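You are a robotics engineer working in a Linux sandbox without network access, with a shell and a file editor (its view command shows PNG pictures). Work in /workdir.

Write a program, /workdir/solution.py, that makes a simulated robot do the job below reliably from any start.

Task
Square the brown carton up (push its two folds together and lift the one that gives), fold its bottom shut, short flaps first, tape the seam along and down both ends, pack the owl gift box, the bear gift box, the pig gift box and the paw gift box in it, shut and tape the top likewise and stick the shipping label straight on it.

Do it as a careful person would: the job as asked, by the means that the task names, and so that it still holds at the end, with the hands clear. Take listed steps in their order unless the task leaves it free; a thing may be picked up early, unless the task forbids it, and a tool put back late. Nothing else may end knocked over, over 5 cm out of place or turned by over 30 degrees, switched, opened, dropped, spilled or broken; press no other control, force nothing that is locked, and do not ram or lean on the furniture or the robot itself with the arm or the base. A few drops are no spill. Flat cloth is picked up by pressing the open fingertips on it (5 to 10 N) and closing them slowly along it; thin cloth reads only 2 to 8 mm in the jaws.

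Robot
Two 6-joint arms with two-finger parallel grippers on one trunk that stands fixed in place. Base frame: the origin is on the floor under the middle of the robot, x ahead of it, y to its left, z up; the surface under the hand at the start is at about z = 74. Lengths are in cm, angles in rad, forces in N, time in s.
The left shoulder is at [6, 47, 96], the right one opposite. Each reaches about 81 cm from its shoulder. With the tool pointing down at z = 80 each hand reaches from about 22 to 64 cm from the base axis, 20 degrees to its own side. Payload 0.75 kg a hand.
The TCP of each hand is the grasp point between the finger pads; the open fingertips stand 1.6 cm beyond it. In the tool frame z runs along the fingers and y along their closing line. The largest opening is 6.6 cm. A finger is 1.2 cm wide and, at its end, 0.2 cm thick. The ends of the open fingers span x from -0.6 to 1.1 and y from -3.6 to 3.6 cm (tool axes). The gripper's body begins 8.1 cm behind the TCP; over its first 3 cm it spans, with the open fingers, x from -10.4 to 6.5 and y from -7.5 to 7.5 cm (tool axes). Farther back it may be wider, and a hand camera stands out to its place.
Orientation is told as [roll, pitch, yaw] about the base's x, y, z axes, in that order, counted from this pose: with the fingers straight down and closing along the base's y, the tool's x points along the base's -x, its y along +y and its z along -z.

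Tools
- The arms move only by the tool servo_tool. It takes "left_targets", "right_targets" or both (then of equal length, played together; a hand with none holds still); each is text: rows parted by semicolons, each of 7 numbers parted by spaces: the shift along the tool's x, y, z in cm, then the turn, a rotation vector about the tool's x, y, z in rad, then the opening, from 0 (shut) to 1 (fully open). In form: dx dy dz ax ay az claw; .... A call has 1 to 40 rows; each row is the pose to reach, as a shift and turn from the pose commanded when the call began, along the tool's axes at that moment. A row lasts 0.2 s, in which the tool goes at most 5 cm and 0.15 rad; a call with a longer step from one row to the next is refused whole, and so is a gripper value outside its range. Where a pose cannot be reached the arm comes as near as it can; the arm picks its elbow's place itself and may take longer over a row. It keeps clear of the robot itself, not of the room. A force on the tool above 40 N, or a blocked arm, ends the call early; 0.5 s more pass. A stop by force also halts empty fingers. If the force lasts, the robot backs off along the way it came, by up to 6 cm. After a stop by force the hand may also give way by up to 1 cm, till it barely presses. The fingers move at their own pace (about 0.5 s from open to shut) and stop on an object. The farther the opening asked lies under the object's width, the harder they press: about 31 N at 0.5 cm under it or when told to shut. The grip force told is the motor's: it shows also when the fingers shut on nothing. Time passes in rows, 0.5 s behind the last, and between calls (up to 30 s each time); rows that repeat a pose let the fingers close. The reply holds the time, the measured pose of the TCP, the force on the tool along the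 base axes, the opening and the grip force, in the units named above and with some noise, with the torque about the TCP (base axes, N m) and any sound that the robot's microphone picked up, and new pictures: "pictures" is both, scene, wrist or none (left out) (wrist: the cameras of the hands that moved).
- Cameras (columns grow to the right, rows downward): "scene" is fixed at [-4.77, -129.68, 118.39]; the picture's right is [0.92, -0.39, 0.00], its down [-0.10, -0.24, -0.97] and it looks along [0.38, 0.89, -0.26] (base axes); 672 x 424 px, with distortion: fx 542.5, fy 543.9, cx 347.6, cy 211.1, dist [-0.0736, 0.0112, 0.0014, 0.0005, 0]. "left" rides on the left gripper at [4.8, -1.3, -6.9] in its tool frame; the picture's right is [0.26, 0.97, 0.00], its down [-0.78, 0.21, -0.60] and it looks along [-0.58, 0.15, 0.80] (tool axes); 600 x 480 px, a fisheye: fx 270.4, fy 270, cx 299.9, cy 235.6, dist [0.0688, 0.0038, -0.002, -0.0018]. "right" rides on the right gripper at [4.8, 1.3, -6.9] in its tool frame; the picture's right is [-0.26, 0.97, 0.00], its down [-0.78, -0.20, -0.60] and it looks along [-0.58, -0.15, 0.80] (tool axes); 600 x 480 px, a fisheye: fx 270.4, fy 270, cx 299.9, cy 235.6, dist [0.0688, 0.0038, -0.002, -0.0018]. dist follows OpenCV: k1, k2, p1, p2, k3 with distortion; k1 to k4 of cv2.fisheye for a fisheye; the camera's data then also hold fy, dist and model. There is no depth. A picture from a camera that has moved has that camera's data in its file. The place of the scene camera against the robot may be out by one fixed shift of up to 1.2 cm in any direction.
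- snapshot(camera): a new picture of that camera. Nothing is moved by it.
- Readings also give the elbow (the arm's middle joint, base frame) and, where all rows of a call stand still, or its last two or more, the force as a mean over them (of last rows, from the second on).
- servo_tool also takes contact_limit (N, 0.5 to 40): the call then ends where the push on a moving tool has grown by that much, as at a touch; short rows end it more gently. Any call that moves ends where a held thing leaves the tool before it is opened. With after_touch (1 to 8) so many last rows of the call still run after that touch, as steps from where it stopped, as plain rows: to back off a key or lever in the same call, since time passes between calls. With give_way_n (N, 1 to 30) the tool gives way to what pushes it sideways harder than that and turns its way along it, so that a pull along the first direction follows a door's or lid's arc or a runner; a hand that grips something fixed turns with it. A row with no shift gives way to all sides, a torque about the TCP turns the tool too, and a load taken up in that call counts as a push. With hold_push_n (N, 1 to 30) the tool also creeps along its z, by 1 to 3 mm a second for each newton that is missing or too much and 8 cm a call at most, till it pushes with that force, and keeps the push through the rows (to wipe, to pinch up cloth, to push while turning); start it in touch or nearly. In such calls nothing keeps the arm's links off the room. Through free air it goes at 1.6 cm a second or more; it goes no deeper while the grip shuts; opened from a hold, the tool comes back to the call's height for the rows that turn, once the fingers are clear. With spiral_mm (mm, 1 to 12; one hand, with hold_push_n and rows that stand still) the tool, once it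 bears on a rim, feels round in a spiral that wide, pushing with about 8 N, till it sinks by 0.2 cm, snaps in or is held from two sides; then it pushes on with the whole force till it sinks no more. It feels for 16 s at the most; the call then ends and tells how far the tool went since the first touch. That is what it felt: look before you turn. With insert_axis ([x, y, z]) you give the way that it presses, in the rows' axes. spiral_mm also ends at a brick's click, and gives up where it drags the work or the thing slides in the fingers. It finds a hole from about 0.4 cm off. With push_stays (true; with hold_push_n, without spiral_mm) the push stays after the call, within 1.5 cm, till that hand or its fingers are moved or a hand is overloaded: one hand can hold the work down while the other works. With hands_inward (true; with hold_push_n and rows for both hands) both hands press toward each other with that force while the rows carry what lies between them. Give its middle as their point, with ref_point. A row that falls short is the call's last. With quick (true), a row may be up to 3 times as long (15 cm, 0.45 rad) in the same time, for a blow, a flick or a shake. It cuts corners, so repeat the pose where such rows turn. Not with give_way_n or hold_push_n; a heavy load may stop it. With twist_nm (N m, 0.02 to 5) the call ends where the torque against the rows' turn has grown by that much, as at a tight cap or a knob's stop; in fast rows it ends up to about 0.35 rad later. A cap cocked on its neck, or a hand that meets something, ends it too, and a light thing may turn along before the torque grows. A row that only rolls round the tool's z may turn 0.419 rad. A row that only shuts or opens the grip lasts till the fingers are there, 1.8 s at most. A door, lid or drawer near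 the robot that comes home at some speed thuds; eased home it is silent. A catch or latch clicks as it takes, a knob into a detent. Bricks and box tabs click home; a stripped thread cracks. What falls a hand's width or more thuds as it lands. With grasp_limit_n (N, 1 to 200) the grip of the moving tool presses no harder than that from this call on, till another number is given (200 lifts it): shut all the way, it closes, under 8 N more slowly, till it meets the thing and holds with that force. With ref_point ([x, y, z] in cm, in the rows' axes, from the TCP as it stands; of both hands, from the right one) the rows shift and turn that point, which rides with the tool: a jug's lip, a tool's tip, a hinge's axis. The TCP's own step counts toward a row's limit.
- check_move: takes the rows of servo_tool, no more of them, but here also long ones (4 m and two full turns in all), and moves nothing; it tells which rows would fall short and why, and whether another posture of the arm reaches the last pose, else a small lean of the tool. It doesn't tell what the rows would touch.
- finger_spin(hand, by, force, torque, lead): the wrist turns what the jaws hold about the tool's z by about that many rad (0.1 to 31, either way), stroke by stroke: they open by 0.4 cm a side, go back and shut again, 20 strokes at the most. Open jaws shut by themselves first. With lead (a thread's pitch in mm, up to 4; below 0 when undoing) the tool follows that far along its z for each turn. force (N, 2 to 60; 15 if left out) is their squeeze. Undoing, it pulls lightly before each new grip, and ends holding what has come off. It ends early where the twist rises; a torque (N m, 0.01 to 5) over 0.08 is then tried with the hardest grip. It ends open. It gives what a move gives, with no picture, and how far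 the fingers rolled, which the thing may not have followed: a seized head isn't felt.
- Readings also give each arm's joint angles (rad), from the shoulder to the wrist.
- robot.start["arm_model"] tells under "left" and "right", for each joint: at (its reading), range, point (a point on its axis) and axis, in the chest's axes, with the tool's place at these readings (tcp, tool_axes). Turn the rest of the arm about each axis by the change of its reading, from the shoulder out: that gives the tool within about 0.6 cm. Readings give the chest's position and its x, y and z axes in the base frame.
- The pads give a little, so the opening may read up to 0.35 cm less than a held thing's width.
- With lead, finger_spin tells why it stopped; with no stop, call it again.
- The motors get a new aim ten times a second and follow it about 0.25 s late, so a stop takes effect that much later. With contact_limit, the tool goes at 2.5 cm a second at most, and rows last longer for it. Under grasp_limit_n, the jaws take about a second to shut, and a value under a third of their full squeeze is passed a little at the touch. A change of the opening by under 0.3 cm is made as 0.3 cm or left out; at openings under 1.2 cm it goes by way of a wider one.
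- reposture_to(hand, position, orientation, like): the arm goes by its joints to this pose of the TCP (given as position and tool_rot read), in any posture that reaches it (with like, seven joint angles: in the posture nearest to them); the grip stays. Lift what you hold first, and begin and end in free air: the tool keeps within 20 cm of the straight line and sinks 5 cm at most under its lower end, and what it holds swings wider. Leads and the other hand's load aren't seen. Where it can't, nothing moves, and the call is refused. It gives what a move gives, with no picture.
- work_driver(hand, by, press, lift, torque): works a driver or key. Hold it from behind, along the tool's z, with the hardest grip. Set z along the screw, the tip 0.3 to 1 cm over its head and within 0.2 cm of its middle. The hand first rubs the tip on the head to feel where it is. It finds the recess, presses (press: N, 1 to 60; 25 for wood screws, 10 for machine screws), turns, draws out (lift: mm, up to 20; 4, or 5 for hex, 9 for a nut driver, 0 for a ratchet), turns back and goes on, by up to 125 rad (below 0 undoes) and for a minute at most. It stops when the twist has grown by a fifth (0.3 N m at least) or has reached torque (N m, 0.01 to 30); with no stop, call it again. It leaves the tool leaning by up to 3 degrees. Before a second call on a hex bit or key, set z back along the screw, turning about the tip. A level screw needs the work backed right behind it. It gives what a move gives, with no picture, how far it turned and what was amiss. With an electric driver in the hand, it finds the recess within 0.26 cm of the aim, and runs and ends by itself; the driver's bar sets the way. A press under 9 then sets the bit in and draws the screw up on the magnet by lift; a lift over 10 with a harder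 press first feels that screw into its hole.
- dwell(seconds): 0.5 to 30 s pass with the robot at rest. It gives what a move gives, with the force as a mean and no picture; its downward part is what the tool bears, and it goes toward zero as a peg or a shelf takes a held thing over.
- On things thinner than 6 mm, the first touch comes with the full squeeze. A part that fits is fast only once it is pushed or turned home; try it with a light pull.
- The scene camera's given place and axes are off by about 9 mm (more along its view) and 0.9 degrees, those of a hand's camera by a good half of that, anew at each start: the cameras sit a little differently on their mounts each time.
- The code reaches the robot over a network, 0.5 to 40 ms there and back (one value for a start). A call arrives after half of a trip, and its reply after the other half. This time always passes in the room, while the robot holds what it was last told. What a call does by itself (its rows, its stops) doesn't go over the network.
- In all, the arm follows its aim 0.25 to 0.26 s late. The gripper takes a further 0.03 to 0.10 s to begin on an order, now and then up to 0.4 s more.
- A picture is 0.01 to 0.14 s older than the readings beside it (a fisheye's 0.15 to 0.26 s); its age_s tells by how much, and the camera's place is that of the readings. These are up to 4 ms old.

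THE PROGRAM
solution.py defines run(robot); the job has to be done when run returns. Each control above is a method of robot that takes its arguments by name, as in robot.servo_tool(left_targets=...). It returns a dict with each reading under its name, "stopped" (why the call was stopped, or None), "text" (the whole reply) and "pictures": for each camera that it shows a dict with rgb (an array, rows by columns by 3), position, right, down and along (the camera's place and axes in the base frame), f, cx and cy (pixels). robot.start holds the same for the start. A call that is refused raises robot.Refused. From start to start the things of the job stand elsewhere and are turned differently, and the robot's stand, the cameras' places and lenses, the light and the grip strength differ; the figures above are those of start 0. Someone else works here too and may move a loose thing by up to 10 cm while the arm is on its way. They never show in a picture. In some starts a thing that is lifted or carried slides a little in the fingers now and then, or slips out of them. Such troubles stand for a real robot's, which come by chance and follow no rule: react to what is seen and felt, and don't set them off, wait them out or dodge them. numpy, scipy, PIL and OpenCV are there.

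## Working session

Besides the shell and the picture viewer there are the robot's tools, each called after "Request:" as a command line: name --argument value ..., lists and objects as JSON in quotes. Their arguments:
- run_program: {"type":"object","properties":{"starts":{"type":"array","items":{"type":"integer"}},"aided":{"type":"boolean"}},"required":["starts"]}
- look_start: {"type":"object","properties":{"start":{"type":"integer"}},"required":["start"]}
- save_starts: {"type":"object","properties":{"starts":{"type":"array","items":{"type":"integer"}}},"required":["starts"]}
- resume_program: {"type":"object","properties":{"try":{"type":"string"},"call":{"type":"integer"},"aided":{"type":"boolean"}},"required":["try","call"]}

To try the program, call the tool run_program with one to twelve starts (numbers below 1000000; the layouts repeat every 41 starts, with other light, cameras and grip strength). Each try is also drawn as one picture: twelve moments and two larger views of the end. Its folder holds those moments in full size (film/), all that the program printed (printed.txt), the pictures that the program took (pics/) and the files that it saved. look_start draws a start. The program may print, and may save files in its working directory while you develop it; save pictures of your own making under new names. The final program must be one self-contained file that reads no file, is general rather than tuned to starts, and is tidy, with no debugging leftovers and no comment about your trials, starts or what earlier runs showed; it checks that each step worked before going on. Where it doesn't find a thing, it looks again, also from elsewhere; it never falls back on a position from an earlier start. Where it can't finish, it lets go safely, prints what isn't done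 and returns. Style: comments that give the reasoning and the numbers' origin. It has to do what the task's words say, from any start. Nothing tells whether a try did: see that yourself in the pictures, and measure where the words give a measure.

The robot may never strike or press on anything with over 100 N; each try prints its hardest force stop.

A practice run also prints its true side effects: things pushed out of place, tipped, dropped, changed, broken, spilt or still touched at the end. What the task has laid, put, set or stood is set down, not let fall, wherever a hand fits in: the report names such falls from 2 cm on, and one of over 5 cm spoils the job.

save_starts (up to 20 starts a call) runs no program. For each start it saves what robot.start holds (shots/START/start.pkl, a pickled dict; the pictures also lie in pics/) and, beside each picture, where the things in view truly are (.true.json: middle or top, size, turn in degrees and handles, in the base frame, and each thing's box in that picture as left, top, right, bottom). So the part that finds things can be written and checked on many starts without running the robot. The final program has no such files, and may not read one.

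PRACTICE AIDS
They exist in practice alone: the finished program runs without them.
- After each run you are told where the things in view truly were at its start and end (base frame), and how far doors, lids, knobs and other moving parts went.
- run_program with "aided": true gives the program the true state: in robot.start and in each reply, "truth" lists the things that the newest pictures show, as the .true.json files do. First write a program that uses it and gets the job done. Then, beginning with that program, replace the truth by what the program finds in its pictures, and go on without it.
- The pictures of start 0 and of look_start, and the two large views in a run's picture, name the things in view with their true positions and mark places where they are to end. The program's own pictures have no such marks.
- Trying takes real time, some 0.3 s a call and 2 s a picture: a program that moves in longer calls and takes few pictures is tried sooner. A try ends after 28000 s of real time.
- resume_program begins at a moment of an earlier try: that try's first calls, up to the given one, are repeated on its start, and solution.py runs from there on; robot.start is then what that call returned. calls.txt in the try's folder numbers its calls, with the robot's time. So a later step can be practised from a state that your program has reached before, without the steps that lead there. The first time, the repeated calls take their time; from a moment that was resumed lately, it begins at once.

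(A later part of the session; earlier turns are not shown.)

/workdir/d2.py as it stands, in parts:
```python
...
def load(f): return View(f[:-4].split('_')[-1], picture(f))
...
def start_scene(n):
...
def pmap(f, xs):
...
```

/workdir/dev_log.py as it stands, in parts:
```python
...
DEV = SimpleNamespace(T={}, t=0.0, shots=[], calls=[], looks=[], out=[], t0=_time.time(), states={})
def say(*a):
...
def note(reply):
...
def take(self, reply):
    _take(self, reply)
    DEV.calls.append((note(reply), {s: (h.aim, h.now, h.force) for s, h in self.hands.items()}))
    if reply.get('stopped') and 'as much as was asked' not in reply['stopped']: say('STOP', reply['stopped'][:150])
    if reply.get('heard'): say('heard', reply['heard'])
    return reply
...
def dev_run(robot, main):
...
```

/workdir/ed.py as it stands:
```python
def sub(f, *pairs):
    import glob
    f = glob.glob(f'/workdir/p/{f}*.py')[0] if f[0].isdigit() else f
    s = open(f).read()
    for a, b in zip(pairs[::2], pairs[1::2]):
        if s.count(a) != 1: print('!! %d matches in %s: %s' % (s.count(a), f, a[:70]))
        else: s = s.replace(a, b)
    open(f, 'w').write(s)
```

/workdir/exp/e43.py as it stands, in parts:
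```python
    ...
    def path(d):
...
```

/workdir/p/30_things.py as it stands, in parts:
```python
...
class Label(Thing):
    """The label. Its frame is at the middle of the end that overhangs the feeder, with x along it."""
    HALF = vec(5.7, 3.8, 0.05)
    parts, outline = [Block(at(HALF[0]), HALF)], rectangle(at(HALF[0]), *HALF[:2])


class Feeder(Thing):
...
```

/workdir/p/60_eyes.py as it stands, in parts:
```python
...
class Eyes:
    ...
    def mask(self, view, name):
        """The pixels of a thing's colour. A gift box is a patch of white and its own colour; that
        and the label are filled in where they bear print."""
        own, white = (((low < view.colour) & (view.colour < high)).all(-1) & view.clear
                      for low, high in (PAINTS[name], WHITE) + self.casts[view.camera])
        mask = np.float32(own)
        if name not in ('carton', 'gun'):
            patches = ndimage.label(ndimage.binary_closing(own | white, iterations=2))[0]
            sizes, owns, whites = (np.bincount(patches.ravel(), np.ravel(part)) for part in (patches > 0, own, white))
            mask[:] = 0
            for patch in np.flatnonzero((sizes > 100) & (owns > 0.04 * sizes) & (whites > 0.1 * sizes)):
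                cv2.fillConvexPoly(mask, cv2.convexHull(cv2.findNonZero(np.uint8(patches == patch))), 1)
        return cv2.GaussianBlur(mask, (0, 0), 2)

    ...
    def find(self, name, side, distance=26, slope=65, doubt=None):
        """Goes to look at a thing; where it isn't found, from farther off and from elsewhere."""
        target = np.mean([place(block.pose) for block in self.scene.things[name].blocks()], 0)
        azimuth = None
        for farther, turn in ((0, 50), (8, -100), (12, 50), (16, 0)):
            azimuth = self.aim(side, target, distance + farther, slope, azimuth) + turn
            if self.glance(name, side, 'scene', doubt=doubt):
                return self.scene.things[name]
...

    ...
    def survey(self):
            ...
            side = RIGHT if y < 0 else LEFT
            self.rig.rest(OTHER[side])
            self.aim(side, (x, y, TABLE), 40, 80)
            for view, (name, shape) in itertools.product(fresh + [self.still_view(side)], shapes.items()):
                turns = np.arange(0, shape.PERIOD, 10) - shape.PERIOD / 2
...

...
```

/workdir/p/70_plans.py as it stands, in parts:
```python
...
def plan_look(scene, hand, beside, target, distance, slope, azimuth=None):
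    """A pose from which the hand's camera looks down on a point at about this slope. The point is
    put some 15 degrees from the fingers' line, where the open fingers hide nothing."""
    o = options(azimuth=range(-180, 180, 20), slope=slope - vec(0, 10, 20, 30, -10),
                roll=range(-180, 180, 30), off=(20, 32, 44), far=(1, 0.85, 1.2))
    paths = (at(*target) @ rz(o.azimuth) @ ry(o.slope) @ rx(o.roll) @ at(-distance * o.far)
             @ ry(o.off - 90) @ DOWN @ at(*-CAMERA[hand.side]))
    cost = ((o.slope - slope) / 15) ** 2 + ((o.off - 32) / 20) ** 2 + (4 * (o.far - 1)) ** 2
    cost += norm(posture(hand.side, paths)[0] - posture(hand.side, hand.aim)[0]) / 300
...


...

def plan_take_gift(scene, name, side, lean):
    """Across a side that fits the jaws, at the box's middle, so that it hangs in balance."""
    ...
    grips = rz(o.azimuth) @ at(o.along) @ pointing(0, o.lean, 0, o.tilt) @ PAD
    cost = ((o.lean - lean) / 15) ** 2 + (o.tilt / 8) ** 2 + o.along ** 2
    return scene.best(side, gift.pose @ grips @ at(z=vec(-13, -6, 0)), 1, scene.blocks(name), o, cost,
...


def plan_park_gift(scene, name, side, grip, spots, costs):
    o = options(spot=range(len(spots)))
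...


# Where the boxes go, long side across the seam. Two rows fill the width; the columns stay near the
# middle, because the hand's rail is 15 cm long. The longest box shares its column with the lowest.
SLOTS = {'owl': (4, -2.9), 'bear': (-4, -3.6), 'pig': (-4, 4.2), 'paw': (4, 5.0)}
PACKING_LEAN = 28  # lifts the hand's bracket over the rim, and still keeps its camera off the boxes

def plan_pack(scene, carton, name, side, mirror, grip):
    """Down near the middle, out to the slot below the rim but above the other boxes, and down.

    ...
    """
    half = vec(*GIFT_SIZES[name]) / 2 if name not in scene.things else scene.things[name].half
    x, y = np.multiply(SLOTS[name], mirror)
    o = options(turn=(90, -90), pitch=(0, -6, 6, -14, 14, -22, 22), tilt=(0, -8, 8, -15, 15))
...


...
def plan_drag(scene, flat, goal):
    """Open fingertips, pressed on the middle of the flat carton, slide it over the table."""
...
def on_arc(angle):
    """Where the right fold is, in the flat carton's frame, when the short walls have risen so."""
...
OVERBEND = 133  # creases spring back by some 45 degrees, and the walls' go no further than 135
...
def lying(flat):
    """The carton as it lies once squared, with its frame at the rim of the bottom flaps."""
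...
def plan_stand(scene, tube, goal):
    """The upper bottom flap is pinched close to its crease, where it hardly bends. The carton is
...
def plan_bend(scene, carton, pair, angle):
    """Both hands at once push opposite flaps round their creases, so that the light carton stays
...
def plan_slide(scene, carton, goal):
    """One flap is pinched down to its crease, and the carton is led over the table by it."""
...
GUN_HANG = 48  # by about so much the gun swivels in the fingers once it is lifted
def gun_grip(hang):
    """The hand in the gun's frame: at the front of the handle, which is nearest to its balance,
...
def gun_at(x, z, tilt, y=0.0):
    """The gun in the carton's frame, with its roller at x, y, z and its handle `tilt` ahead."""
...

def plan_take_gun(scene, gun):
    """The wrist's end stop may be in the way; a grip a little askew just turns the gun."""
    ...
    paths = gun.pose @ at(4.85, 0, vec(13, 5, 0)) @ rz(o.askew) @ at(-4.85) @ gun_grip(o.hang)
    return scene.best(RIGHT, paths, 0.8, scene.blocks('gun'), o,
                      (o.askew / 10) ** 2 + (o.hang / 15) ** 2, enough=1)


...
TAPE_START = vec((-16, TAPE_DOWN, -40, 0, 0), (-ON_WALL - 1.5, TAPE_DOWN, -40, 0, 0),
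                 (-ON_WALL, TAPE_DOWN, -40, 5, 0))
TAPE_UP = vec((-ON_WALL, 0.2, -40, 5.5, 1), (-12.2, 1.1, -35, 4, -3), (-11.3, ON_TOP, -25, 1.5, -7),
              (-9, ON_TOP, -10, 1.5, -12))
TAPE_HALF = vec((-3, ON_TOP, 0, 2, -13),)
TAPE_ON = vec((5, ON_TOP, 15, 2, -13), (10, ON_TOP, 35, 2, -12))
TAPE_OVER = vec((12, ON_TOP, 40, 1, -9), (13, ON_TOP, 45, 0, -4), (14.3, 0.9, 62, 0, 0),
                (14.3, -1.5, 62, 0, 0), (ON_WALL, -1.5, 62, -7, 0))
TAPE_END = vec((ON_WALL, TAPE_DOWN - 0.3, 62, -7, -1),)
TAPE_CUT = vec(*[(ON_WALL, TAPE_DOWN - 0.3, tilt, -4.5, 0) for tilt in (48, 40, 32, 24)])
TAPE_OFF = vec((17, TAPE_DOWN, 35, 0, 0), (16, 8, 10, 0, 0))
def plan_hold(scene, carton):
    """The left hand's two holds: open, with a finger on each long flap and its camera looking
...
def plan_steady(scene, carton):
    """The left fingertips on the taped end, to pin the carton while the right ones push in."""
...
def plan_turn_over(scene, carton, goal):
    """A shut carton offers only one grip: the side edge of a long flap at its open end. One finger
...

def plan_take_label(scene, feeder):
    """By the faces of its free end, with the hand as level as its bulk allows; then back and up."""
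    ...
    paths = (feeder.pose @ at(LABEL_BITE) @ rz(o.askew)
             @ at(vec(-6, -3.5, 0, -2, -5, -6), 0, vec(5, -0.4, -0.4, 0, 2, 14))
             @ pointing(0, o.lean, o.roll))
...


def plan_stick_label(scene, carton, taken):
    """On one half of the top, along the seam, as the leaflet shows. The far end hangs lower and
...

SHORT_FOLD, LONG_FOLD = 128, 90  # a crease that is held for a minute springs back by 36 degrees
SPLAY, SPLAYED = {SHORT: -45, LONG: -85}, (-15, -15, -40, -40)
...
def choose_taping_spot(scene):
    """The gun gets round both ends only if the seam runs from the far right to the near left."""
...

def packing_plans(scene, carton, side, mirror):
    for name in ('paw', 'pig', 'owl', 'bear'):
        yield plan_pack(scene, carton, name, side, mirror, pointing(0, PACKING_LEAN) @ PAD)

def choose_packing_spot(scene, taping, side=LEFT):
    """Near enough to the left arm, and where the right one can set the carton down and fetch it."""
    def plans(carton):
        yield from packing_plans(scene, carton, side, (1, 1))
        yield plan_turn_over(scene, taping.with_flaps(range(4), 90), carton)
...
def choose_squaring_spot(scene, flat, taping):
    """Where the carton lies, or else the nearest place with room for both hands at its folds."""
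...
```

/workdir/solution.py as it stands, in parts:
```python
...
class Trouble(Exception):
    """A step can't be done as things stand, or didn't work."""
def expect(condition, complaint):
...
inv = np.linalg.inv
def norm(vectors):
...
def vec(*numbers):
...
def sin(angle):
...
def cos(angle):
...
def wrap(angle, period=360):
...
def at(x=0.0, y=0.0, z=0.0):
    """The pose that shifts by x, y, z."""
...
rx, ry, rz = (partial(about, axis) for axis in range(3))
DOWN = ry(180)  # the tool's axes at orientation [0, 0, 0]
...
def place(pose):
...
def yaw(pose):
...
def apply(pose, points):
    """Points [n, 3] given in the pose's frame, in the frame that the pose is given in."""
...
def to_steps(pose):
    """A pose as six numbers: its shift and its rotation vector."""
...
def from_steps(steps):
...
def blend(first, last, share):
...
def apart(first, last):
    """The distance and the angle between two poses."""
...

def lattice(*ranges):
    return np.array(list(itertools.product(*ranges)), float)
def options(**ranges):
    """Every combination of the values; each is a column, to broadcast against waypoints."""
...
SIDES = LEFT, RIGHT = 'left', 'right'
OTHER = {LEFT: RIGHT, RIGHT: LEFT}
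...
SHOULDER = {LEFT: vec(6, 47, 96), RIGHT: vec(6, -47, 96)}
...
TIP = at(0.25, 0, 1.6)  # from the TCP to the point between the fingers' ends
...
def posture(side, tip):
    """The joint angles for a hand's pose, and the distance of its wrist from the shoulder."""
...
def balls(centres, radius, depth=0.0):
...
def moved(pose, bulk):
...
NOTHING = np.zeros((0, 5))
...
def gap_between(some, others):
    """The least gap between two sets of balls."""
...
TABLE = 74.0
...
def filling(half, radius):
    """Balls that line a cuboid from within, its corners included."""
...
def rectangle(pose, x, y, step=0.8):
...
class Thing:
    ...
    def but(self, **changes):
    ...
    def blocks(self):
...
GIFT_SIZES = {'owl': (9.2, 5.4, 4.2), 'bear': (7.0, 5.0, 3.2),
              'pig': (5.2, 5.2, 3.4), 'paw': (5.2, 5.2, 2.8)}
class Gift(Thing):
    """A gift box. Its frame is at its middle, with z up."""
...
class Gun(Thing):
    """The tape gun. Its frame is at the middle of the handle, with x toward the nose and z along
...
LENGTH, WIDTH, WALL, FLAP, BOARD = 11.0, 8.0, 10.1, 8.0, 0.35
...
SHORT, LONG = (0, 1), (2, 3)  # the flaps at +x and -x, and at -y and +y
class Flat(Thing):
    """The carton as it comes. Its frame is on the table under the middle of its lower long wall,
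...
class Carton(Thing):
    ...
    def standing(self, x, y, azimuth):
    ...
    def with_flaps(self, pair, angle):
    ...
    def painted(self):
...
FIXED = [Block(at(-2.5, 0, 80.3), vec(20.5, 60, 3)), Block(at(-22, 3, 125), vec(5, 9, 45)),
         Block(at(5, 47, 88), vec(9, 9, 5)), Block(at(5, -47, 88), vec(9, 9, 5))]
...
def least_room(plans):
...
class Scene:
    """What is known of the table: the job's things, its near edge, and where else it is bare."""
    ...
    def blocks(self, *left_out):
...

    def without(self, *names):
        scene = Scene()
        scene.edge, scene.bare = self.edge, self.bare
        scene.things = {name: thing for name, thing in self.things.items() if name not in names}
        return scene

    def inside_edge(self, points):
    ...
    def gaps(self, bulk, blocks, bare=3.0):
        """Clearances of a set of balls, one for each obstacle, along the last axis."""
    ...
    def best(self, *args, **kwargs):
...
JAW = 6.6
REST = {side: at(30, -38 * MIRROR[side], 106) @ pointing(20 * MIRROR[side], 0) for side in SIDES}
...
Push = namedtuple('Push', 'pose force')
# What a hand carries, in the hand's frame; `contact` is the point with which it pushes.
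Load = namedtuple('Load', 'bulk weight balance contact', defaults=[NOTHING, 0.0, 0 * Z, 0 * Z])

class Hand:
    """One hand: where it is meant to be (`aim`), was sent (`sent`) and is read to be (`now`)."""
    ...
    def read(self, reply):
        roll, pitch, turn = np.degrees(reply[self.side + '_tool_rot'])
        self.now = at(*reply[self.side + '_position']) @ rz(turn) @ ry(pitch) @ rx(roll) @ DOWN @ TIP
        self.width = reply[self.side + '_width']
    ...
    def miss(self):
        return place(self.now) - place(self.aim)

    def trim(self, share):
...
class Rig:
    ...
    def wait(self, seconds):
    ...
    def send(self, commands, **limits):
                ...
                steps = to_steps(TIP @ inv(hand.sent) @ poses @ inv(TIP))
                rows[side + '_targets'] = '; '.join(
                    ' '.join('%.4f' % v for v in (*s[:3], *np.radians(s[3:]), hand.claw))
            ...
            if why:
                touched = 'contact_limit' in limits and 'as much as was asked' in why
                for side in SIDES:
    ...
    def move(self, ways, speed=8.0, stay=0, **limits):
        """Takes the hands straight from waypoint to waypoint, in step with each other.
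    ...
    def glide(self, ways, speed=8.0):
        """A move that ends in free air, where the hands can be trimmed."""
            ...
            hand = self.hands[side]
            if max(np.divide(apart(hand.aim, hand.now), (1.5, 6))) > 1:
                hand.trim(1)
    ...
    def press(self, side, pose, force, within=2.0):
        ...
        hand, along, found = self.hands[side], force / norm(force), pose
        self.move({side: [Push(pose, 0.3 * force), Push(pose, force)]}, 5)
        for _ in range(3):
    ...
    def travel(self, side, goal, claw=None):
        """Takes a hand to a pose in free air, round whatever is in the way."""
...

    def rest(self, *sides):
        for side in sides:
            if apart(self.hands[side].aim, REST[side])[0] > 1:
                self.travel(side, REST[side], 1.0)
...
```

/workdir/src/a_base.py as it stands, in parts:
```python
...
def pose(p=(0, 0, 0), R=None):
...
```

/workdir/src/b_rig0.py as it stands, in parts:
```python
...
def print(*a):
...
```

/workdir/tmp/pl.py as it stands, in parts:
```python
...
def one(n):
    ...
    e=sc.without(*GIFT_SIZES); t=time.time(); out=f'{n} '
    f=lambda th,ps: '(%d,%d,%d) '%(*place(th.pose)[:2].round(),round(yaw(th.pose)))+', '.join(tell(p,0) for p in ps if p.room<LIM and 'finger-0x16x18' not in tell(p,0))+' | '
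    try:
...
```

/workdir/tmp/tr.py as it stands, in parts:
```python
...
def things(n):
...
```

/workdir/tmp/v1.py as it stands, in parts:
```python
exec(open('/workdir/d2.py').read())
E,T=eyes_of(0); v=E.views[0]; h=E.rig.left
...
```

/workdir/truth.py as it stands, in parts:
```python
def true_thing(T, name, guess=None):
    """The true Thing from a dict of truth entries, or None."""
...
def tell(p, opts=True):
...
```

```bash
cd /workdir && cat > p/80_job.py <<'E'


# ==== The job =====================================================================================

GIFT_SQUEEZE = 10  # holds a gift box, and doesn't dent it
HOLD_DOWN = -15 * Z  # flattens both long flaps, and keeps the carton from sliding under the gun


class Job:
    def __init__(self, robot):
        self.scene = Scene()
        self.things, self.rig = self.scene.things, Rig(robot, self.scene)
        self.eyes = Eyes(self.rig)
        self.squaring = self.taping = self.packing = self.packer = self.needed = None
        self.put_down = {}  # for each hand that holds something, how to be rid of it safely

    @property
    def carton(self):
        return self.things['carton']

    @carton.setter
    def carton(self, carton):
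        self.things['carton'] = carton

    def approach(self, name, planner, *claws):
        """Takes the hands to the starts of their plans and looks again from there, since a thing
        may be moved while they are on their way. Returns the plans, put right by that look."""
        for _ in range(3):
            before, plans = self.things[name].pose, planner(self.things[name])
            plans = [plans] if isinstance(plans, Plan) else plans
            expect(least_room(plans) > -1.5, f'there is no room for the hands at the {name}')
            sides = [plan.side for plan in plans]
            self.rig.rest(*(side for side in SIDES if side not in sides))
            for plan, claw in sorted(zip(plans, claws), key=lambda pair: self.rig.rests(pair[0].side)):
                self.rig.travel(plan.side, plan.path[0], claw)
            if not self.eyes.glance(name, *sides, 'scene'):
                self.eyes.find(name, sides[0])
            elif near(before, self.things[name].pose, 1.5, 6):
                shift = self.things[name].pose @ inv(before)
                return [plan._replace(path=shift @ plan.path) for plan in plans]
        raise Trouble(f'the {name} is not where it seemed to be')

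    def carry(self, side, name, weight=0.0, balance=0 * Z, contact=0 * Z):
        """From now on the thing goes with the hand. Returns it, and the hand's pose in its frame."""
        hand, thing = self.rig.hands[side], self.things.pop(name)
        grip = inv(thing.pose) @ hand.now
        hand.hold(thing, grip, weight, balance, contact)
        return thing, grip

    def release(self, side, name, thing, claw):
        self.rig.hands[side].load = Load()
        self.rig.grip(side, claw)
        self.things[name] = thing
        self.put_down.pop(side, None)

    # ---- Making room

    def lay_out(self):
        """Chooses where each step is done as if the gift boxes weren't there."""
        clear = self.scene.without(*GIFT_SIZES)
        self.taping, plans = choose_taping_spot(clear)
        self.squaring, opening = choose_squaring_spot(clear, self.carton, self.taping)
        for self.packer in SIDES:  # the left hand is nearer to the boxes, the right one to the carton
            self.packing, packing = choose_packing_spot(clear, self.taping, self.packer)
            if least_room(packing[:len(GIFT_SIZES)]) > 0.3:
                break
        cartons = (self.taping, self.packing.but(pose=self.packing.pose @ at(2)), self.packing,
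                   Flat(self.squaring.pose @ at(0, 7)))
        bulk = np.vstack([plan.swept.reshape(-1, 5) for plan in plans + opening + packing]
                         + [moved(carton.pose, carton.bulk) for carton in cartons])
        self.needed = bulk[bulk[:, 2] - bulk[:, 3] < TABLE + 7]

    def in_the_way(self, name):
        gift = self.things[name]
        later = self.scene.without(*GIFT_SIZES, carton=self.packing, **{name: gift})
        return (gap_between(moved(gift.pose, gift.bulk), self.needed) < 2
                or plan_take_gift(later, name, self.packer).cost > 3)

    def make_room(self):
        left = [name for name in GIFT_SIZES if self.in_the_way(name)]
        while left:
            name, side = min(itertools.product(left, SIDES), key=lambda way: (
                plan_take_gift(self.scene, *way).cost + 3 * (way[1] != self.packer)))
            self.take_gift(name, side)
            self.put_down[side]()
            left.remove(name)

    def take_gift(self, name, side):
        rig, hand = self.rig, self.rig.hands[side]
        plan, = self.approach(name, lambda _: plan_take_gift(self.scene, name, side), 1.0)
        before = self.things[name].pose
        rig.glide({side: plan.path[1:2]})
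        expect(self.eyes.glance(name, side) and near(before, self.things[name].pose, 1.5, 10),
               f'the {name} box is not under the hand')
        goal = self.things[name].pose @ inv(before) @ plan.path[2]
        rig.move({side: [goal @ at(z=-4), goal]}, 4, contact_limit=12)
        expect(near(hand.now, goal, 0.9, 5), f'a finger met the {name} box')
        expect(4.3 < rig.grip(side, 0, GIFT_SQUEEZE) < 5.9, f'the {name} box is not in the fingers')
        gift, grip = self.carry(side, name)
        self.put_down[side] = partial(self.park_gift, name, side, gift, grip)
        rig.move({side: [at(z=8) @ hand.aim]})
        return gift, grip

    def park_gift(self, name, side, gift, grip):
        plan = plan_park_gift(self.scene.without(later=self.packing), gift, side, grip, self.needed,
                              self.packer)
        spot = plan.path[-1] @ inv(grip)
        self.rig.travel(side, plan.path[0])
        grip = self.eyes.grip_on(side, name, gift, grip, side)
        self.rig.move({side: at(z=vec(2, -0.2)) @ spot @ grip}, 5)
        self.release(side, name, gift.but(pose=spot), 1.0)
        self.rig.glide({side: [spot @ grip @ at(z=-8)]})

    # ---- Squaring up

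    def drag(self):
        rig = self.rig
        for _ in range(4):
            if near(self.carton.pose, self.squaring.pose, 2, 6):
                return
            plan, = self.approach('carton', lambda flat: plan_drag(self.scene, flat, self.squaring), 1.0)
            sunk = rig.press(RIGHT, plan.path[1], -10 * Z) @ inv(plan.path[1])
            way = place(plan.path[-2]) - place(plan.path[1])
            pull = 4 * way / max(norm(way), 4) - 10 * Z  # the table's friction is about 4 N
            rig.move({RIGHT: [*(Push(sunk @ pose, pull) for pose in plan.path[1:-1]),
                              Push(sunk @ plan.path[-2], -10 * Z), *plan.path[-2:]]}, 5)
            self.carton = self.squaring
            self.eyes.find('carton', RIGHT, 30, 80)

    def touch_table(self, side, pose):
        """How much higher than thought the fingertips meet the table, starting from this pose."""
        self.rig.glide({side: [at(z=1.5) @ pose]}, 5)
        expect(self.rig.move({side: [at(z=-2.5) @ pose]}, 2, contact_limit=5), 'the table is not felt')
        return self.rig.hands[side].now[2, 3] - pose[2, 3]

    def square_up(self):
        """The left fingertips stand on the table as a stop. The right ones push the other fold
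        toward them and lift it, then lead it round, pressing toward its crease to stay on it."""
        rig = self.rig
        self.eyes.find('carton', RIGHT, 30, 80)
        self.drag()
        left, right = self.approach('carton', partial(plan_square, self.scene), 0, 0)
        flat = self.carton
        turn = flat.pose[:3, :3]
        stop = at(z=self.touch_table(LEFT, left.path[1])) @ left.path[2]
        fold = at(z=self.touch_table(RIGHT, right.path[1])) @ right.path[2]
        rig.glide({RIGHT: at(z=vec(1, 0)) @ at(*turn @ (0, -1.5, 0)) @ fold}, 2)
        rig.move({LEFT: [stop, Push(stop, -8 * Z)], RIGHT: [fold]}, 3)

        def pushes(angle, squeeze=None):
            if squeeze is None:
                squeeze = np.interp(angle, (10, 30, 80, 110, OVERBEND), (14, 9, 8, 8, 3))
            spoke = vec(0, cos(angle), -sin(angle))
            diagonal = 2 * WIDTH * spoke + 2 * LENGTH * Y
            force = squeeze * diagonal / norm(diagonal) + np.interp(angle, (10, 80), (0, 8)) * spoke
            return (Push(stop, turn @ (0, -0.5 * squeeze, -8)),
                    Push(at(*turn @ (place(on_arc(angle)) - place(on_arc(2)))) @ fold, turn @ force))

        for squeeze in (14, 22):
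            keys = [pushes(2, squeeze), pushes(7, squeeze), pushes(14, squeeze), pushes(22), pushes(30)]
            rig.move(dict(zip(SIDES, zip(*keys[:1]))), 3)
            span = apart(rig.left.now, rig.right.now)[0]
            rig.move(dict(zip(SIDES, zip(*keys[1:]))), 3)
            break
        rig.move(dict(zip(SIDES, zip(*map(pushes, range(40, 81, 10))))), 4)
        rig.move({LEFT: [stop, *left.path[3:]]})
        rig.move({RIGHT: [pushes(angle)[1] for angle in np.linspace(90, OVERBEND, 5)]}, 4)
        rig.wait(15)
        rig.move({RIGHT: [Push(pose, force * share) for share, (_, (pose, force)) in
                          zip((0.6, 0.4, 0.3, 0.2, 0), map(pushes, (125, 115, 105, 95, 85)))]}, 3)
        rig.glide({RIGHT: [at(*turn @ (0, -4, 4)) @ rig.right.aim]})
        self.carton = lying(Flat(flat.pose @ at(0, 1)))
        self.eyes.find('carton', RIGHT, 30, 55, LYING)

    def stand_up(self):
        rig = self.rig
        plan, = self.approach('carton', lambda tube: plan_stand(self.scene, tube, self.taping), 0.9)
        rig.move({RIGHT: plan.path[1:2]}, 5)
        self.pinch()
        rig.move({RIGHT: plan.path[2:-1]})
        self.release(RIGHT, 'carton', self.taping, 0.6)
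        rig.glide({RIGHT: plan.path[-1:]})

    def pinch(self):
        expect(0.1 < self.rig.grip(RIGHT, 0) < 0.7, 'the flap is not in the fingers')

    # ---- Folding

    def lead_to(self, goal):
        rig = self.rig
        for _ in range(4):
            carton = self.eyes.find('carton', LEFT)
            goal = carton.standing(*place(goal.pose)[:2], yaw(goal.pose))
            if near(carton.pose, goal.pose, 1.5, 5):
                return
            plan, = self.approach('carton', lambda carton: plan_slide(self.scene, carton, goal), 0.6)
            rig.move({RIGHT: plan.path[1:2]}, 6)
            self.pinch()
            rig.move({RIGHT: plan.path[2:-1]}, 6)
            self.release(RIGHT, 'carton', goal, 0.6)
            rig.glide({RIGHT: plan.path[-1:]})
        raise Trouble('the carton does not get to its place')

    def bend(self, pair, angle, seconds, rest):
        """Holds a pair of flaps at an angle until their creases have set, to come to `rest`."""
        plans = self.approach('carton', lambda carton: plan_bend(self.scene, carton, pair, angle), 0, 0)
        ways = {}
        for plan in plans:
            steps = np.diff(place(plan.path), axis=0)
            forces = steps / norm(steps)[:, None] * np.minimum(np.arange(len(steps)) * 1.5, 4)[:, None]
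            ways[plan.side] = list(map(Push, plan.path[1:], forces))
        self.rig.move(ways, 5)
        self.rig.wait(seconds)
        self.rig.glide({plan.side: plan.path[::-1] for plan in plans})
        self.carton = self.carton.with_flaps(pair, rest)
        return self.eyes.find('carton', LEFT).flaps[list(pair)]

    def fold_short(self):
        """The long flaps jam on short ones that stand more than about 6 degrees open."""
        self.lead_to(self.taping)
        angle = SHORT_FOLD
        for seconds in (70, 30, 30):
            flaps = self.bend(SHORT, angle, seconds, 88)
            if flaps.min() > 84:
                return
            angle = min(angle + 90 - flaps.min(), 140)
        raise Trouble('the short flaps spring open')

    def fold_long(self):
        self.eyes.find('carton', LEFT)
        expect(self.bend(LONG, LONG_FOLD, 30, 53).min() > 42, 'the long flaps spring open')

    # ---- Taping

    def take_gun(self):
        rig = self.rig
        self.eyes.find('gun', RIGHT, 24, 80)
        plan, = self.approach('gun', partial(plan_take_gun, self.scene), 0.8)
        rig.move({RIGHT: plan.path[1:]}, 6)
        expect(1.4 < rig.grip(RIGHT, 0) < 2.6, 'the handle is not in the fingers')
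        gun, grip = self.carry(RIGHT, 'gun')
        self.put_down[RIGHT] = partial(self.put_gun_back, gun, grip)
        self.hold_gun(grip @ inv(gun_grip(0)) @ gun_grip(GUN_HANG - plan.choice.hang))
        rig.move({RIGHT: [at(z=24) @ rig.right.aim]})
        rig.wait(2)
        return gun

    def hold_gun(self, grip):
        self.rig.right.hold(Gun, grip, Gun.WEIGHT, Gun.BALANCE, Gun.ROLLER)

    def see_gun(self):
        self.hold_gun(self.eyes.grip_on(RIGHT, 'gun', Gun(None), self.rig.right.load.grip, RIGHT, 'scene'))
        return self.rig.right.load.grip

    def put_gun_back(self, gun, first_grip):
        """Nose first; then the handle is lowered, and swivels back in the fingers."""
        def way(grip):
            share, nose = np.linspace(1, 0, 7), at(24.3, 0, -Gun.HEIGHT)
            return (gun.pose @ nose @ ry(share * apart(first_grip, grip)[1]) @ inv(nose)
                    @ blend(first_grip, grip, share))

        self.rig.travel(RIGHT, at(z=8) @ way(self.rig.right.load.grip)[0])
        self.rig.move({RIGHT: way(self.see_gun())}, 6)
        self.release(RIGHT, 'gun', gun, 0.8)
        self.rig.glide({RIGHT: [at(z=13) @ self.rig.right.aim]})

    def tape(self):
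        rig = self.rig
        self.take_gun()
        holds = plan_hold(self.scene, self.carton)
        rig.travel(LEFT, holds[0].path[0], 1.0)
        expect(self.eyes.glance('carton', LEFT, 'scene'), 'the carton is not seen')
        holds = plan_hold(self.scene, self.carton)
        rig.move({LEFT: holds[0].path[:1]})
        rig.press(LEFT, holds[0].path[1], HOLD_DOWN, 1.2)
        self.carton = self.carton.with_flaps(range(4), 90)
        self.eyes.glance('carton', LEFT, 'scene')
        frame = self.carton.pose
        rig.travel(RIGHT, frame @ gun_at(-19, 2, -40) @ self.see_gun())
        grip = self.see_gun()

        def pushes(keys, offset=0 * Z):
            return [Push(at(*offset) @ frame @ gun_at(x, z, tilt) @ grip, frame[:3, :3] @ (along, 0, up))
                    for x, z, tilt, along, up in keys]

        def felt(key):
            (pose, force), = pushes([key])
            return place(rig.press(RIGHT, pose, force, 3)) - place(pose)

        rig.heard = ''
        rig.move({RIGHT: pushes(TAPE_START[:-1])}, 6)
        wall = felt(TAPE_START[-1])
        rig.move({RIGHT: pushes(TAPE_UP, wall)}, 3)
        top = felt(TAPE_UP[-1])
        rig.move({RIGHT: pushes(TAPE_HALF, top)}, 3)
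        rig.move({LEFT: [rig.left.aim, at(z=5) @ rig.left.aim]})
        rig.left.claw = 0
        rig.move({LEFT: holds[1].path[:1]})
        rig.press(LEFT, holds[1].path[1], HOLD_DOWN)
        rig.move({RIGHT: pushes(TAPE_ON, top) + pushes(TAPE_OVER[:-1], top)}, 3)
        wall = top + felt(TAPE_OVER[-1])
        rig.move({RIGHT: pushes(TAPE_END, wall)}, 3)
        for push in pushes(TAPE_CUT, wall):
            if 'snap' not in rig.heard:
                rig.move({RIGHT: [push]}, 4)
        rig.move({RIGHT: [rig.right.aim, *pushes(TAPE_OFF, wall)]})
        rig.glide({LEFT: [rig.left.aim, holds[1].path[0]]})
        rig.rest(LEFT)
        self.put_down[RIGHT]()
        self.check_tape()

    def check_tape(self):
        for side, end in zip((RIGHT, LEFT), (-1, 1)):
            self.rig.rest(OTHER[side])
            self.eyes.aim(side, place(self.carton.pose @ at(end * 8)), 24, 45, yaw(self.carton.pose) + 90 + 90 * end)
            self.eyes.glance('carton', side, 'scene')

    # ---- Turning over and packing

    def turn_over(self):
        rig = self.rig
        left, right = self.approach('carton', lambda carton: [
            plan_steady(self.scene, carton), plan_turn_over(self.scene, carton, self.packing)], 0, 0.45)
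        rig.press(LEFT, left.path[1], HOLD_DOWN)
        rig.glide({RIGHT: right.path[1:2]})
        nudge = 5 * self.carton.pose[:3, 0]  # what the short flap takes
        rig.move({RIGHT: [blend(*right.path[1:3], 0.45), Push(right.path[2], nudge)]}, 2.5)
        self.pinch()
        rig.move({RIGHT: right.path[2:3], LEFT: [rig.left.aim, left.path[0]]})
        rig.rest(LEFT)
        rig.move({RIGHT: right.path[3:-2]})
        self.release(RIGHT, 'carton', self.packing.but(flaps=vec(0, 18, 0, 0)), 0.45)
        rig.glide({RIGHT: right.path[-2:]})

    def open_top(self):
        self.lead_to(self.packing)
        for pair in (LONG, SHORT):
            self.bend(pair, SPLAY[pair], 10, SPLAYED[pair[0]])

    def pack_one(self):
        rig, side = self.rig, self.packer
        self.eyes.find('carton', side)
        name = min(GIFT_SIZES.keys() & self.things.keys(),
                   key=lambda name: plan_take_gift(self.scene, name, side).cost)
        gift, grip = self.take_gift(name, side)
        for _ in range(2):
            plan = plan_pack(self.scene, self.carton, name, side, grip)
            expect(plan.room > -0.5, f'the hand does not get into the carton with the {name} box')
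            rig.travel(side, plan.path[0])
            grip = self.eyes.grip_on(side, name, gift, grip, side)
            self.eyes.glance('carton', 'scene', side)
        plan = plan_pack(self.scene, self.carton, name, side, grip)
        rig.move({side: [*plan.path[:-1], at(z=-0.2) @ plan.path[-1]]}, 5)
        self.release(side, name, gift.but(pose=plan.path[-1] @ inv(grip)), min((rig.hands[side].width + 1) / JAW, 1))
        rig.glide({side: plan.path[-2::-1]}, 6)
        self.eyes.glance(name, side)
        del self.things[name]

    # ---- The label

    def stick_label(self):
        rig = self.rig
        self.eyes.find('feeder', LEFT, 20)
        taken, = self.approach('feeder', partial(plan_take_label, self.scene), 0.5)
        rig.glide({LEFT: taken.path[1:2]}, 6)
        rig.move({LEFT: taken.path[2:3]}, 3)
        rig.grip(LEFT, 0)
        rig.move({LEFT: taken.path[3:]}, 4)
        left, right = plan_stick_label(self.scene, self.carton, taken.choice)
        rig.left.load = Load(bulk=moved(inv(taken.path[2]) @ self.things['feeder'].pose @ ry(15), Label.bulk))
        rig.travel(LEFT, left.path[0])
        rig.move({LEFT: left.path[1:3]}, 3)
        rig.left.load = Load()
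        rig.travel(RIGHT, right.path[0], 0)
        pinned = rig.press(RIGHT, right.path[1], -6 * Z)
        rig.grip(LEFT, 0.2)
        rig.glide({LEFT: left.path[3:]}, 4)
        rig.rest(LEFT)
        pats = [pinned, at(z=1.5) @ pinned]
        for x, y in lattice((-4.5, -0.5, 3.5), (-2.3, 2.3)):
            spot = at(*self.carton.pose[:3, :2] @ (x, y)) @ pinned
            pats += [at(z=1.5) @ spot, spot, Push(spot, -6 * Z), spot, at(z=1.5) @ spot]
        rig.glide({RIGHT: pats + [at(z=6) @ pats[-1]]}, 5)
        self.eyes.find('carton', RIGHT, 24, 80)

    # ---- All of it

    def steps(self):
        def closing(end):
            return [(f'fold the short {end} flaps', self.fold_short),
                    (f'fold the long {end} flaps', self.fold_long), (f'tape the {end}', self.tape)]

        return [('find the things', self.eyes.survey), ('lay the work out', self.lay_out),
                ('make room', self.make_room), ('square the carton up', self.square_up),
                ('stand it up', self.stand_up), *closing('bottom'), ('turn it over', self.turn_over),
                ('open its top', self.open_top),
                *((f'pack the {nth} gift box', self.pack_one) for nth in ('first', 'second', 'third', 'last')),
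                *closing('top'), ('stick the label on', self.stick_label)]


def run(robot):
    job = Job(robot)
    for title, step in job.steps():
        step()
    job.rig.rest(*SIDES)
E
python3 - <<'E'
from ed import sub
sub('10','def lattice(','''def near(first, last, distance, angle):
    return max(np.divide(apart(first, last), (distance, angle))) < 1


def lattice(''')
sub('40',"Load = namedtuple('Load', 'bulk weight balance contact', defaults=[NOTHING, 0.0, 0 * Z, 0 * Z])","Load = namedtuple('Load', 'bulk grip weight balance contact', defaults=[NOTHING, None, 0.0, 0 * Z, 0 * Z])",
"        return place(self.now) - place(self.aim)\n","""        return place((self.now - self.aim) @ at(*self.load.contact))

    def hold(self, thing, grip, weight, *points):
        self.load = Load(moved(inv(grip), thing.bulk), grip, weight, *apply(inv(grip), points))
""","if max(np.divide(apart(hand.aim, hand.now), (1.5, 6))) > 1:","if not near(hand.aim, hand.now, 1.5, 6):",
"""    def rest(self, *sides):
        for side in sides:
            if apart(self.hands[side].aim, REST[side])[0] > 1:""","""    def rests(self, side):
        return near(self.hands[side].aim, REST[side], 3, 10)

    def rest(self, *sides):
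        for side in sides:
            if not self.rests(side):""",
"        self.move({side: [Push(pose, 0.3 * force), Push(pose, force)]}, 5)","        self.move({side: [Push(pose, hand.force if hand.force.any() else 0.3 * force), Push(pose, force)]}, 5)")
sub('30','''    def without(self, *names):''','''    def without(self, *names, **added):''',"if name not in names}\n","if name not in names} | added\n",
"rectangle(at(HALF[0]), *HALF[:2])\n","rectangle(at(HALF[0]), *HALF[:2])\n    bulk = moved(at(HALF[0]), filling(HALF, 1.0))\n")
sub('60',"        azimuth = None\n","        self.rig.rest(OTHER[side])\n        azimuth = None\n",
"""        own, white = (((low < view.colour) & (view.colour < high)).all(-1) & view.clear
                      for low, high in (PAINTS[name], WHITE) + self.casts[view.camera])
""","""        def painted(paint):
            return (cv2.inRange(view.colour, *PAINTS[paint] + self.casts[view.camera]) > 0) & view.clear

        own, white = painted(name), painted('label')
""","""                cv2.fillConvexPoly(mask, cv2.convexHull(cv2.findNonZero(np.uint8(patches == patch))), 1)
""","""                hull = cv2.convexHull(cv2.findNonZero(np.uint8(patches == patch)))
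                inside = cv2.fillConvexPoly(0 * mask, hull, 1)
                around = cv2.dilate(inside, None, iterations=3) > 0
                if name not in GIFT_SIZES or name == max(GIFT_SIZES, key=lambda g: painted(g)[around].sum()):
                    mask = np.maximum(mask, inside)
""")
s=open('p/70_plans.py').read(); a=s.index('def plan_park_gift'); b=s.index('# Where the boxes go')
s=s[:a]+'''def plan_park_gift(scene, gift, side, grip, needed, packer):
    """To a free place that the other steps don't need, within easy reach of the hand that packs."""
    radius = norm(gift.half[:2])
    spots = lattice(range(22, 64, 2), range(-50, 44, 2), [TABLE + gift.half[2]])
    there = balls(spots[:, None], radius)
    free = np.column_stack([scene.gaps(there, scene.blocks())[:, [0, *range(len(FIXED) + 2, len(FIXED) + 2 + len(scene.blocks()))]].min(1),
                            gap_between(there, needed), scene.inside_edge(spots) - radius + 1])
    reach = norm((spots - SHOULDER[packer])[:, :2])
    costs = ((np.maximum(5 - free, 0) ** 2).sum(1) / 2 + 99 * (free.min(1) < 1)
             + (np.maximum(np.abs(reach - 46) - 8, 0) / 3) ** 2 + norm(spots - place(gift.pose)) / 30)
    o = options(spot=np.argsort(costs)[:300], turn=range(0, 360, 20))
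    k = o.spot.astype(int)
    paths = at(spots[k, 0], spots[k, 1], spots[k, 2] + vec(7, 0)) @ rz(o.turn) @ grip
    return scene.best(side, paths, 1, scene.blocks(), o, costs[k], enough=3)


'''+s[b:]
open('p/70_plans.py','w').write(s)
sub('70','scene.gaps(there, scene.blocks())[:, [0, *range(len(FIXED) + 2, len(FIXED) + 2 + len(scene.blocks()))]].min(1),\n                            gap_between(there, needed), scene','scene.gaps(there, scene.blocks()).min(1), gap_between(there, needed),\n                            scene',
'off=(20, 32, 44)','off=(8, 20, 32)','(o.off - 32)','(o.off - 20)','some 15 degrees','some 20 degrees',
'def plan_take_gift(scene, name, side, lean):','def plan_take_gift(scene, name, side):','cost = ((o.lean - lean) / 15) ** 2 + (o.tilt / 8)','cost = ((o.lean - PACKING_LEAN) / 15) ** 2 + (o.tilt / 8)',
'name, side, mirror, grip):','name, side, grip):','''    half = vec(*GIFT_SIZES[name]) / 2 if name not in scene.things else scene.things[name].half
    x, y = np.multiply(SLOTS[name], mirror)''','''    half, (x, y) = vec(*GIFT_SIZES[name]) / 2, SLOTS[name]''','carton, side, mirror):','carton, side):','name, side, mirror, pointing','name, side, pointing','carton, side, (1, 1))','carton, side)',
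"SHORT_FOLD, LONG_FOLD = 128, 90","SHORT_FOLD, LONG_FOLD = 125, 90","vec(5, -0.4, -0.4, 0, 2, 14)","vec(5, -0.2, -0.2, 0.2, 2, 14)",
"    return scene.best(RIGHT, paths, 0.8, scene.blocks('gun'), o,","    scene = scene.without('gun')\n    scene.bare = np.maximum(scene.bare, 3)  # there is no other grip, whatever lies near\n    return scene.best(RIGHT, paths, 0.8, scene.blocks(), o,")
E
cat > dev_job.py <<'E'


# ======== DEV: truth comparison, resume ========
DEV.n = 0
class Proxy:
    def __init__(s, robot): s.robot, s.start, s.Refused = robot, robot.start, robot.Refused
    def __getattr__(s, k):
        def call(**kw):
            r = getattr(s.robot, k)(**kw); DEV.n += 1
            if k == 'snapshot': note(r)
            return r
        return call
def truth_of(name, guess, age=1.0):
    T = {k: v for k, v in DEV.T.items() if v['t'] > DEV.t - age}
    try: return true_thing(T, 'flat' if isinstance(guess, Flat) else name, guess)
    except Exception as e: say('truth?', repr(e))
def off(th, tr):
    if tr is None: return '(no truth) at', np.r_[place(th.pose), yaw(th.pose)]
    per = 90 if isinstance(th, Gift) and th.half[0] == th.half[1] else th.PERIOD
    r = ['err', np.r_[place(th.pose) - place(tr.pose), wrap(yaw(th.pose) - yaw(tr.pose), per)]]
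    if isinstance(th, Carton): r += [np.r_[th.skew - tr.skew, th.flaps - tr.flaps].round().astype(int), 'true', np.r_[place(tr.pose), yaw(tr.pose)], np.r_[tr.skew, tr.flaps].round().astype(int)]
    return r
_view, _tried, _glance, _grip_on, _survey, _approach, _grip, _press = Eyes.view, Eyes.tried, Eyes.glance, Eyes.grip_on, Eyes.survey, Job.approach, Rig.grip, Rig.press
def view(self, camera, reply=None):
    v = _view(self, camera, reply); v.crc = zlib.crc32(np.ascontiguousarray(v.rgb).tobytes()); DEV.views = getattr(DEV, 'views', [])[-5:] + [v]; return v
def tried(self, *a, **k):
    g = _tried(self, *a, **k); DEV.merits = getattr(DEV, 'merits', []) + [g.merit]; return g
def record(self, kind, name, cameras, before, after, **more):
    tr = truth_of(name, after)
    DEV.looks.append(dict(kind=kind, name=name, t=DEV.t, before=vars(before), cls=type(before).__name__, after=vars(after), true=tr and vars(tr), views=[(v.camera, v.crc, v.pose) for v in DEV.views[-len(cameras):]],
        arms=np.vstack([h.bulk() for h in self.rig.hands.values()]), others=[tuple(b) for b in self.scene.blocks(name)], casts=self.casts, **more))
    return tr
def glance(self, name, *cameras, **k):
    before, DEV.merits = self.scene.things[name], []
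    ok = _glance(self, name, *cameras, **k); th = self.scene.things[name]
    tr = record(self, 'glance', name, cameras, before, th, **k)
    bad = tr is not None and (not ok or apart(th.pose, tr.pose)[0] > .7 or isinstance(th, Carton) and np.abs(np.r_[th.flaps - tr.flaps, 2 * (th.skew - tr.skew)]).max() > 6)
    if bad or not ok or not QUIET or isinstance(th, Carton) and (not near(before.pose, th.pose, .7, 2) or np.abs(before.flaps - th.flaps).max() > 4):
        say('#%d' % (len(DEV.looks) - 1), 'BAD' if bad else 'see' if ok else 'MISS', name, ''.join(c[0] for c in cameras), max(DEV.merits[0], DEV.merits[-1]), *off(th, tr))
    if bad and RESCUE: self.scene.things[name] = tr; return True
    return ok
def grip_on(self, side, name, thing, grip, *cameras, **k):
    g = _grip_on(self, side, name, thing, grip, *cameras, **k); tip = self.rig.hands[side].now; th = thing.but(pose=tip @ inv(g))
    tr = record(self, 'grip', name, cameras, thing.but(pose=tip @ inv(grip)), th, tip=tip)
    if name == 'gun' or not QUIET or not near(g, grip, .5, 4) or DEV.merits[-1] < .7:
        say('#%d grip' % (len(DEV.looks) - 1), name, DEV.merits[-1], to_steps(inv(g) @ grip), *(('roller err', place(th.pose @ at(*Gun.ROLLER)) - place(tr.pose @ at(*Gun.ROLLER))) if tr and name == 'gun' else ()))
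    return g
def survey(self):
    _survey(self)
    say('faults', *[h.faults for h in self.rig.hands.values()]); say(*[x for k, th in self.scene.things.items() for x in (k, off(th, truth_of(k, th, 999))[1])])
def approach(self, *a):
    plans = _approach(self, *a)
    for p in plans:
        if p.room < (.5 if QUIET else 1): say('  ', tell(p))
    return plans
def grip(self, side, claw, *a):
    w = _grip(self, side, claw, *a)
    if claw == 0 and not QUIET: say('  width', w, 'miss', self.hands[side].miss)
    return w
def press(self, side, pose, *a):
    f = _press(self, side, pose, *a)
    if not QUIET or apart(f, pose)[0] > .6: say('  press', side, place(f) - place(pose))
    return f
Eyes.view, Eyes.tried, Eyes.glance, Eyes.grip_on, Eyes.survey, Job.approach, Rig.grip, Rig.press = view, tried, glance, grip_on, survey, approach, grip, press
def freeze(x): return (type(x).__name__, {k: v for k, v in vars(x).items() if k != 'parts'}) if isinstance(x, Thing) else x
def thaw(x):
    if not isinstance(x, tuple): return x
    if x[0] == 'Gift': return Gift(x[1]['pose'], 2 * x[1]['half'])
    t = object.__new__(globals()[x[0]]); vars(t).update(x[1]); return t
KEPT = ('squaring', 'taping', 'packing', 'packer', 'needed')
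def save(job):
    return dict(call=DEV.n, t=DEV.t, things={k: freeze(v) for k, v in job.things.items()}, map=(job.scene.edge, job.scene.bare), eyes=(dict(job.eyes.mounts), job.eyes.casts), job={k: freeze(getattr(job, k)) for k in KEPT},
        hands={s: {k: v for k, v in vars(h).items() if k != 'load'} for s, h in job.rig.hands.items()})
def restore(job, S):
    DEV.n = S['call']; job.things.update({k: thaw(v) for k, v in S['things'].items()}); job.scene.edge, job.scene.bare = S['map']; job.eyes.mounts, job.eyes.casts = S['eyes']
    for k, v in S['job'].items(): setattr(job, k, thaw(v))
    for s, h in job.rig.hands.items(): vars(h).update(S['hands'][s])
_steps = Job.steps
def steps(job):
    if RESUME: restore(job, pickle.loads(zlib.decompress(RESUME)))
    def wrapped(k, title, step):
        def go():
            DEV.states.setdefault(k, save(job)); say('==', k, title, 'call', DEV.n)
            try: step()
            except Trouble as e: say('TROUBLE', e, '<', ' '.join(f'{f.name}:{f.lineno}' for f in traceback.extract_tb(e.__traceback__)[1:-1])); raise
        return title, go
    return [wrapped(k, *s) for k, s in enumerate(_steps(job)) if FIRST <= k <= LAST]
Job.steps = steps
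_run = run
def run(robot): dev_run(Proxy(robot), _run)
E
cat > mk.py <<'E'
"""mk.py [final] | mk.py [from=RUN:STEP] [last=K] [rescue=1] [quiet=1] [add=file]"""
import sys, glob, pickle, zlib, py_compile
A = dict(a.split('=') if '=' in a else (a, 1) for a in sys.argv[1:])
s = ''.join(open(f).read() for f in sorted(glob.glob('/workdir/p/[1-8]*.py')))
if 'final' not in A:
    res, first = None, 0
    if 'from' in A:
        r, first = A['from'].split(':'); d = glob.glob(f'/workdir/runs/{r}*')[0]; S = pickle.load(open(d + '/log.pkl', 'rb'))['states'][int(first)]
        res = zlib.compress(pickle.dumps(S)); print('resume', d.split('/')[-1], 'call', S['call'])
    s += ''.join(open('/workdir/' + f).read() for f in ['truth.py', 'dev_log.py', 'dev_job.py'] + ([A['add']] if 'add' in A else []))
    s += f"\nRESUME = {res!r}\nFIRST, LAST, RESCUE, QUIET = {first}, {A.get('last', 99)}, {A.get('rescue', 0)}, {A.get('quiet', 0)}\n"
open('/workdir/solution.py', 'w').write(s); py_compile.compile('/workdir/solution.py', doraise=True)
E
cat > dry.py <<'E'
"""dry.py START: the job on an ideal robot with ideal eyes"""
exec(open('/workdir/d2.py').read())
import traceback
def one(n):
    S, sc = start_scene(n); sc.things['gun'] = Gun(at(42, -52, 76.9) @ rz(8)) if n in (21, 24, 33) else sc.things['gun']; out = []
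    class Fake:
        Refused = KeyError; start = S; t = 0
        T = {s: Hand(s, S).now @ inv(TIP) for s in SIDES}; c = dict.fromkeys(SIDES, 1.)
        def reply(s, stopped=None):
            r = dict(stopped=stopped)
            for a in SIDES: r.update({a + '_position': place(s.T[a]), a + '_tool_rot': Rotation.from_matrix((s.T[a] @ DOWN)[:3, :3]).as_euler('xyz'), a + '_width': s.c[a] * 6.6})
            f = sys._getframe()
            while f:
                w = {'take_gift': 5.1, 'pinch': .25, 'take_gun': 2, 'take_label': .04}.get(f.f_code.co_name); f = f.f_back
                if w: s.w = w
            for a in SIDES: r[a + '_width'] = r[a + '_width'] or getattr(s, 'w', 0)
            return r
        def dwell(s, seconds): s.t += seconds; return s.reply()
        def servo_tool(s, **kw):
            for a in SIDES:
                if a + '_targets' not in kw: continue
                rows = np.array([r.split() for r in kw[a + '_targets'].split(';')], float); T0 = s.T[a]
                for r in rows:
                    T = T0 @ from_steps(np.r_[r[:3], np.degrees(r[3:6])]); assert near(T, s.T[a], 5, 8.59), apart(T, s.T[a])
                    dq = np.abs(posture(a, T @ TIP)[0] - posture(a, s.T[a] @ TIP)[0])
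                    if dq.max() > 22: out.append(f'jump {a} q{dq.argmax() + 1} {dq.max():.0f}')
                    s.T[a], s.c[a] = T, r[6]
                    if 'contact_limit' in kw and (T @ TIP)[2, 3] < TABLE: return s.reply('as much as was asked')
            s.t += .2 * len(rows) + .5; return s.reply()
    robot = Fake(); job = Job(robot)
    def survey(): job.things.update(sc.things); job.scene.edge, job.scene.bare = sc.edge, sc.bare
    job.eyes.survey = survey; job.eyes.glance = lambda *a, **k: True; job.eyes.grip_on = lambda side, name, thing, grip, *c, **k: grip
    exec(open('/workdir/dry_more.py').read(), globals(), locals())
    ap = job.approach
    def approach(*a, **k):
        ps = ap(*a, **k); out.extend(tell(p, 0) for p in ps if p.room < LIM and 'finger-0x16x18' not in tell(p, 0)); return ps
    job.approach = approach; t = time.time()
    for k, (title, step) in enumerate(job.steps()):
        try: step()
        except Trouble as e: out.append(f'TROUBLE {k} {e} < ' + ' '.join(f.name for f in traceback.extract_tb(e.__traceback__)[1:-1])); break
        except Exception: out.append(traceback.format_exc()[-500:]); break
    return f'{n} {job.packer} {robot.t:.0f}s cpu {time.time() - t:.0f}: ' + ', '.join(dict.fromkeys(out))
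LIM = float(sys.argv[2]) if len(sys.argv) > 2 else 0
for o in pmap(one, eval(sys.argv[1])): print(o)
E
touch dry_more.py; export OMP_NUM_THREADS=1 OPENBLAS_NUM_THREADS=1; python3 dry.py "[0,9]"
```

```text
0 left 94s cpu 12: TROUBLE 3 the right hand met no surface where expected < square_up drag press
9 left 97s cpu 16: TROUBLE 3 the right hand met no surface where expected < square_up drag press
```

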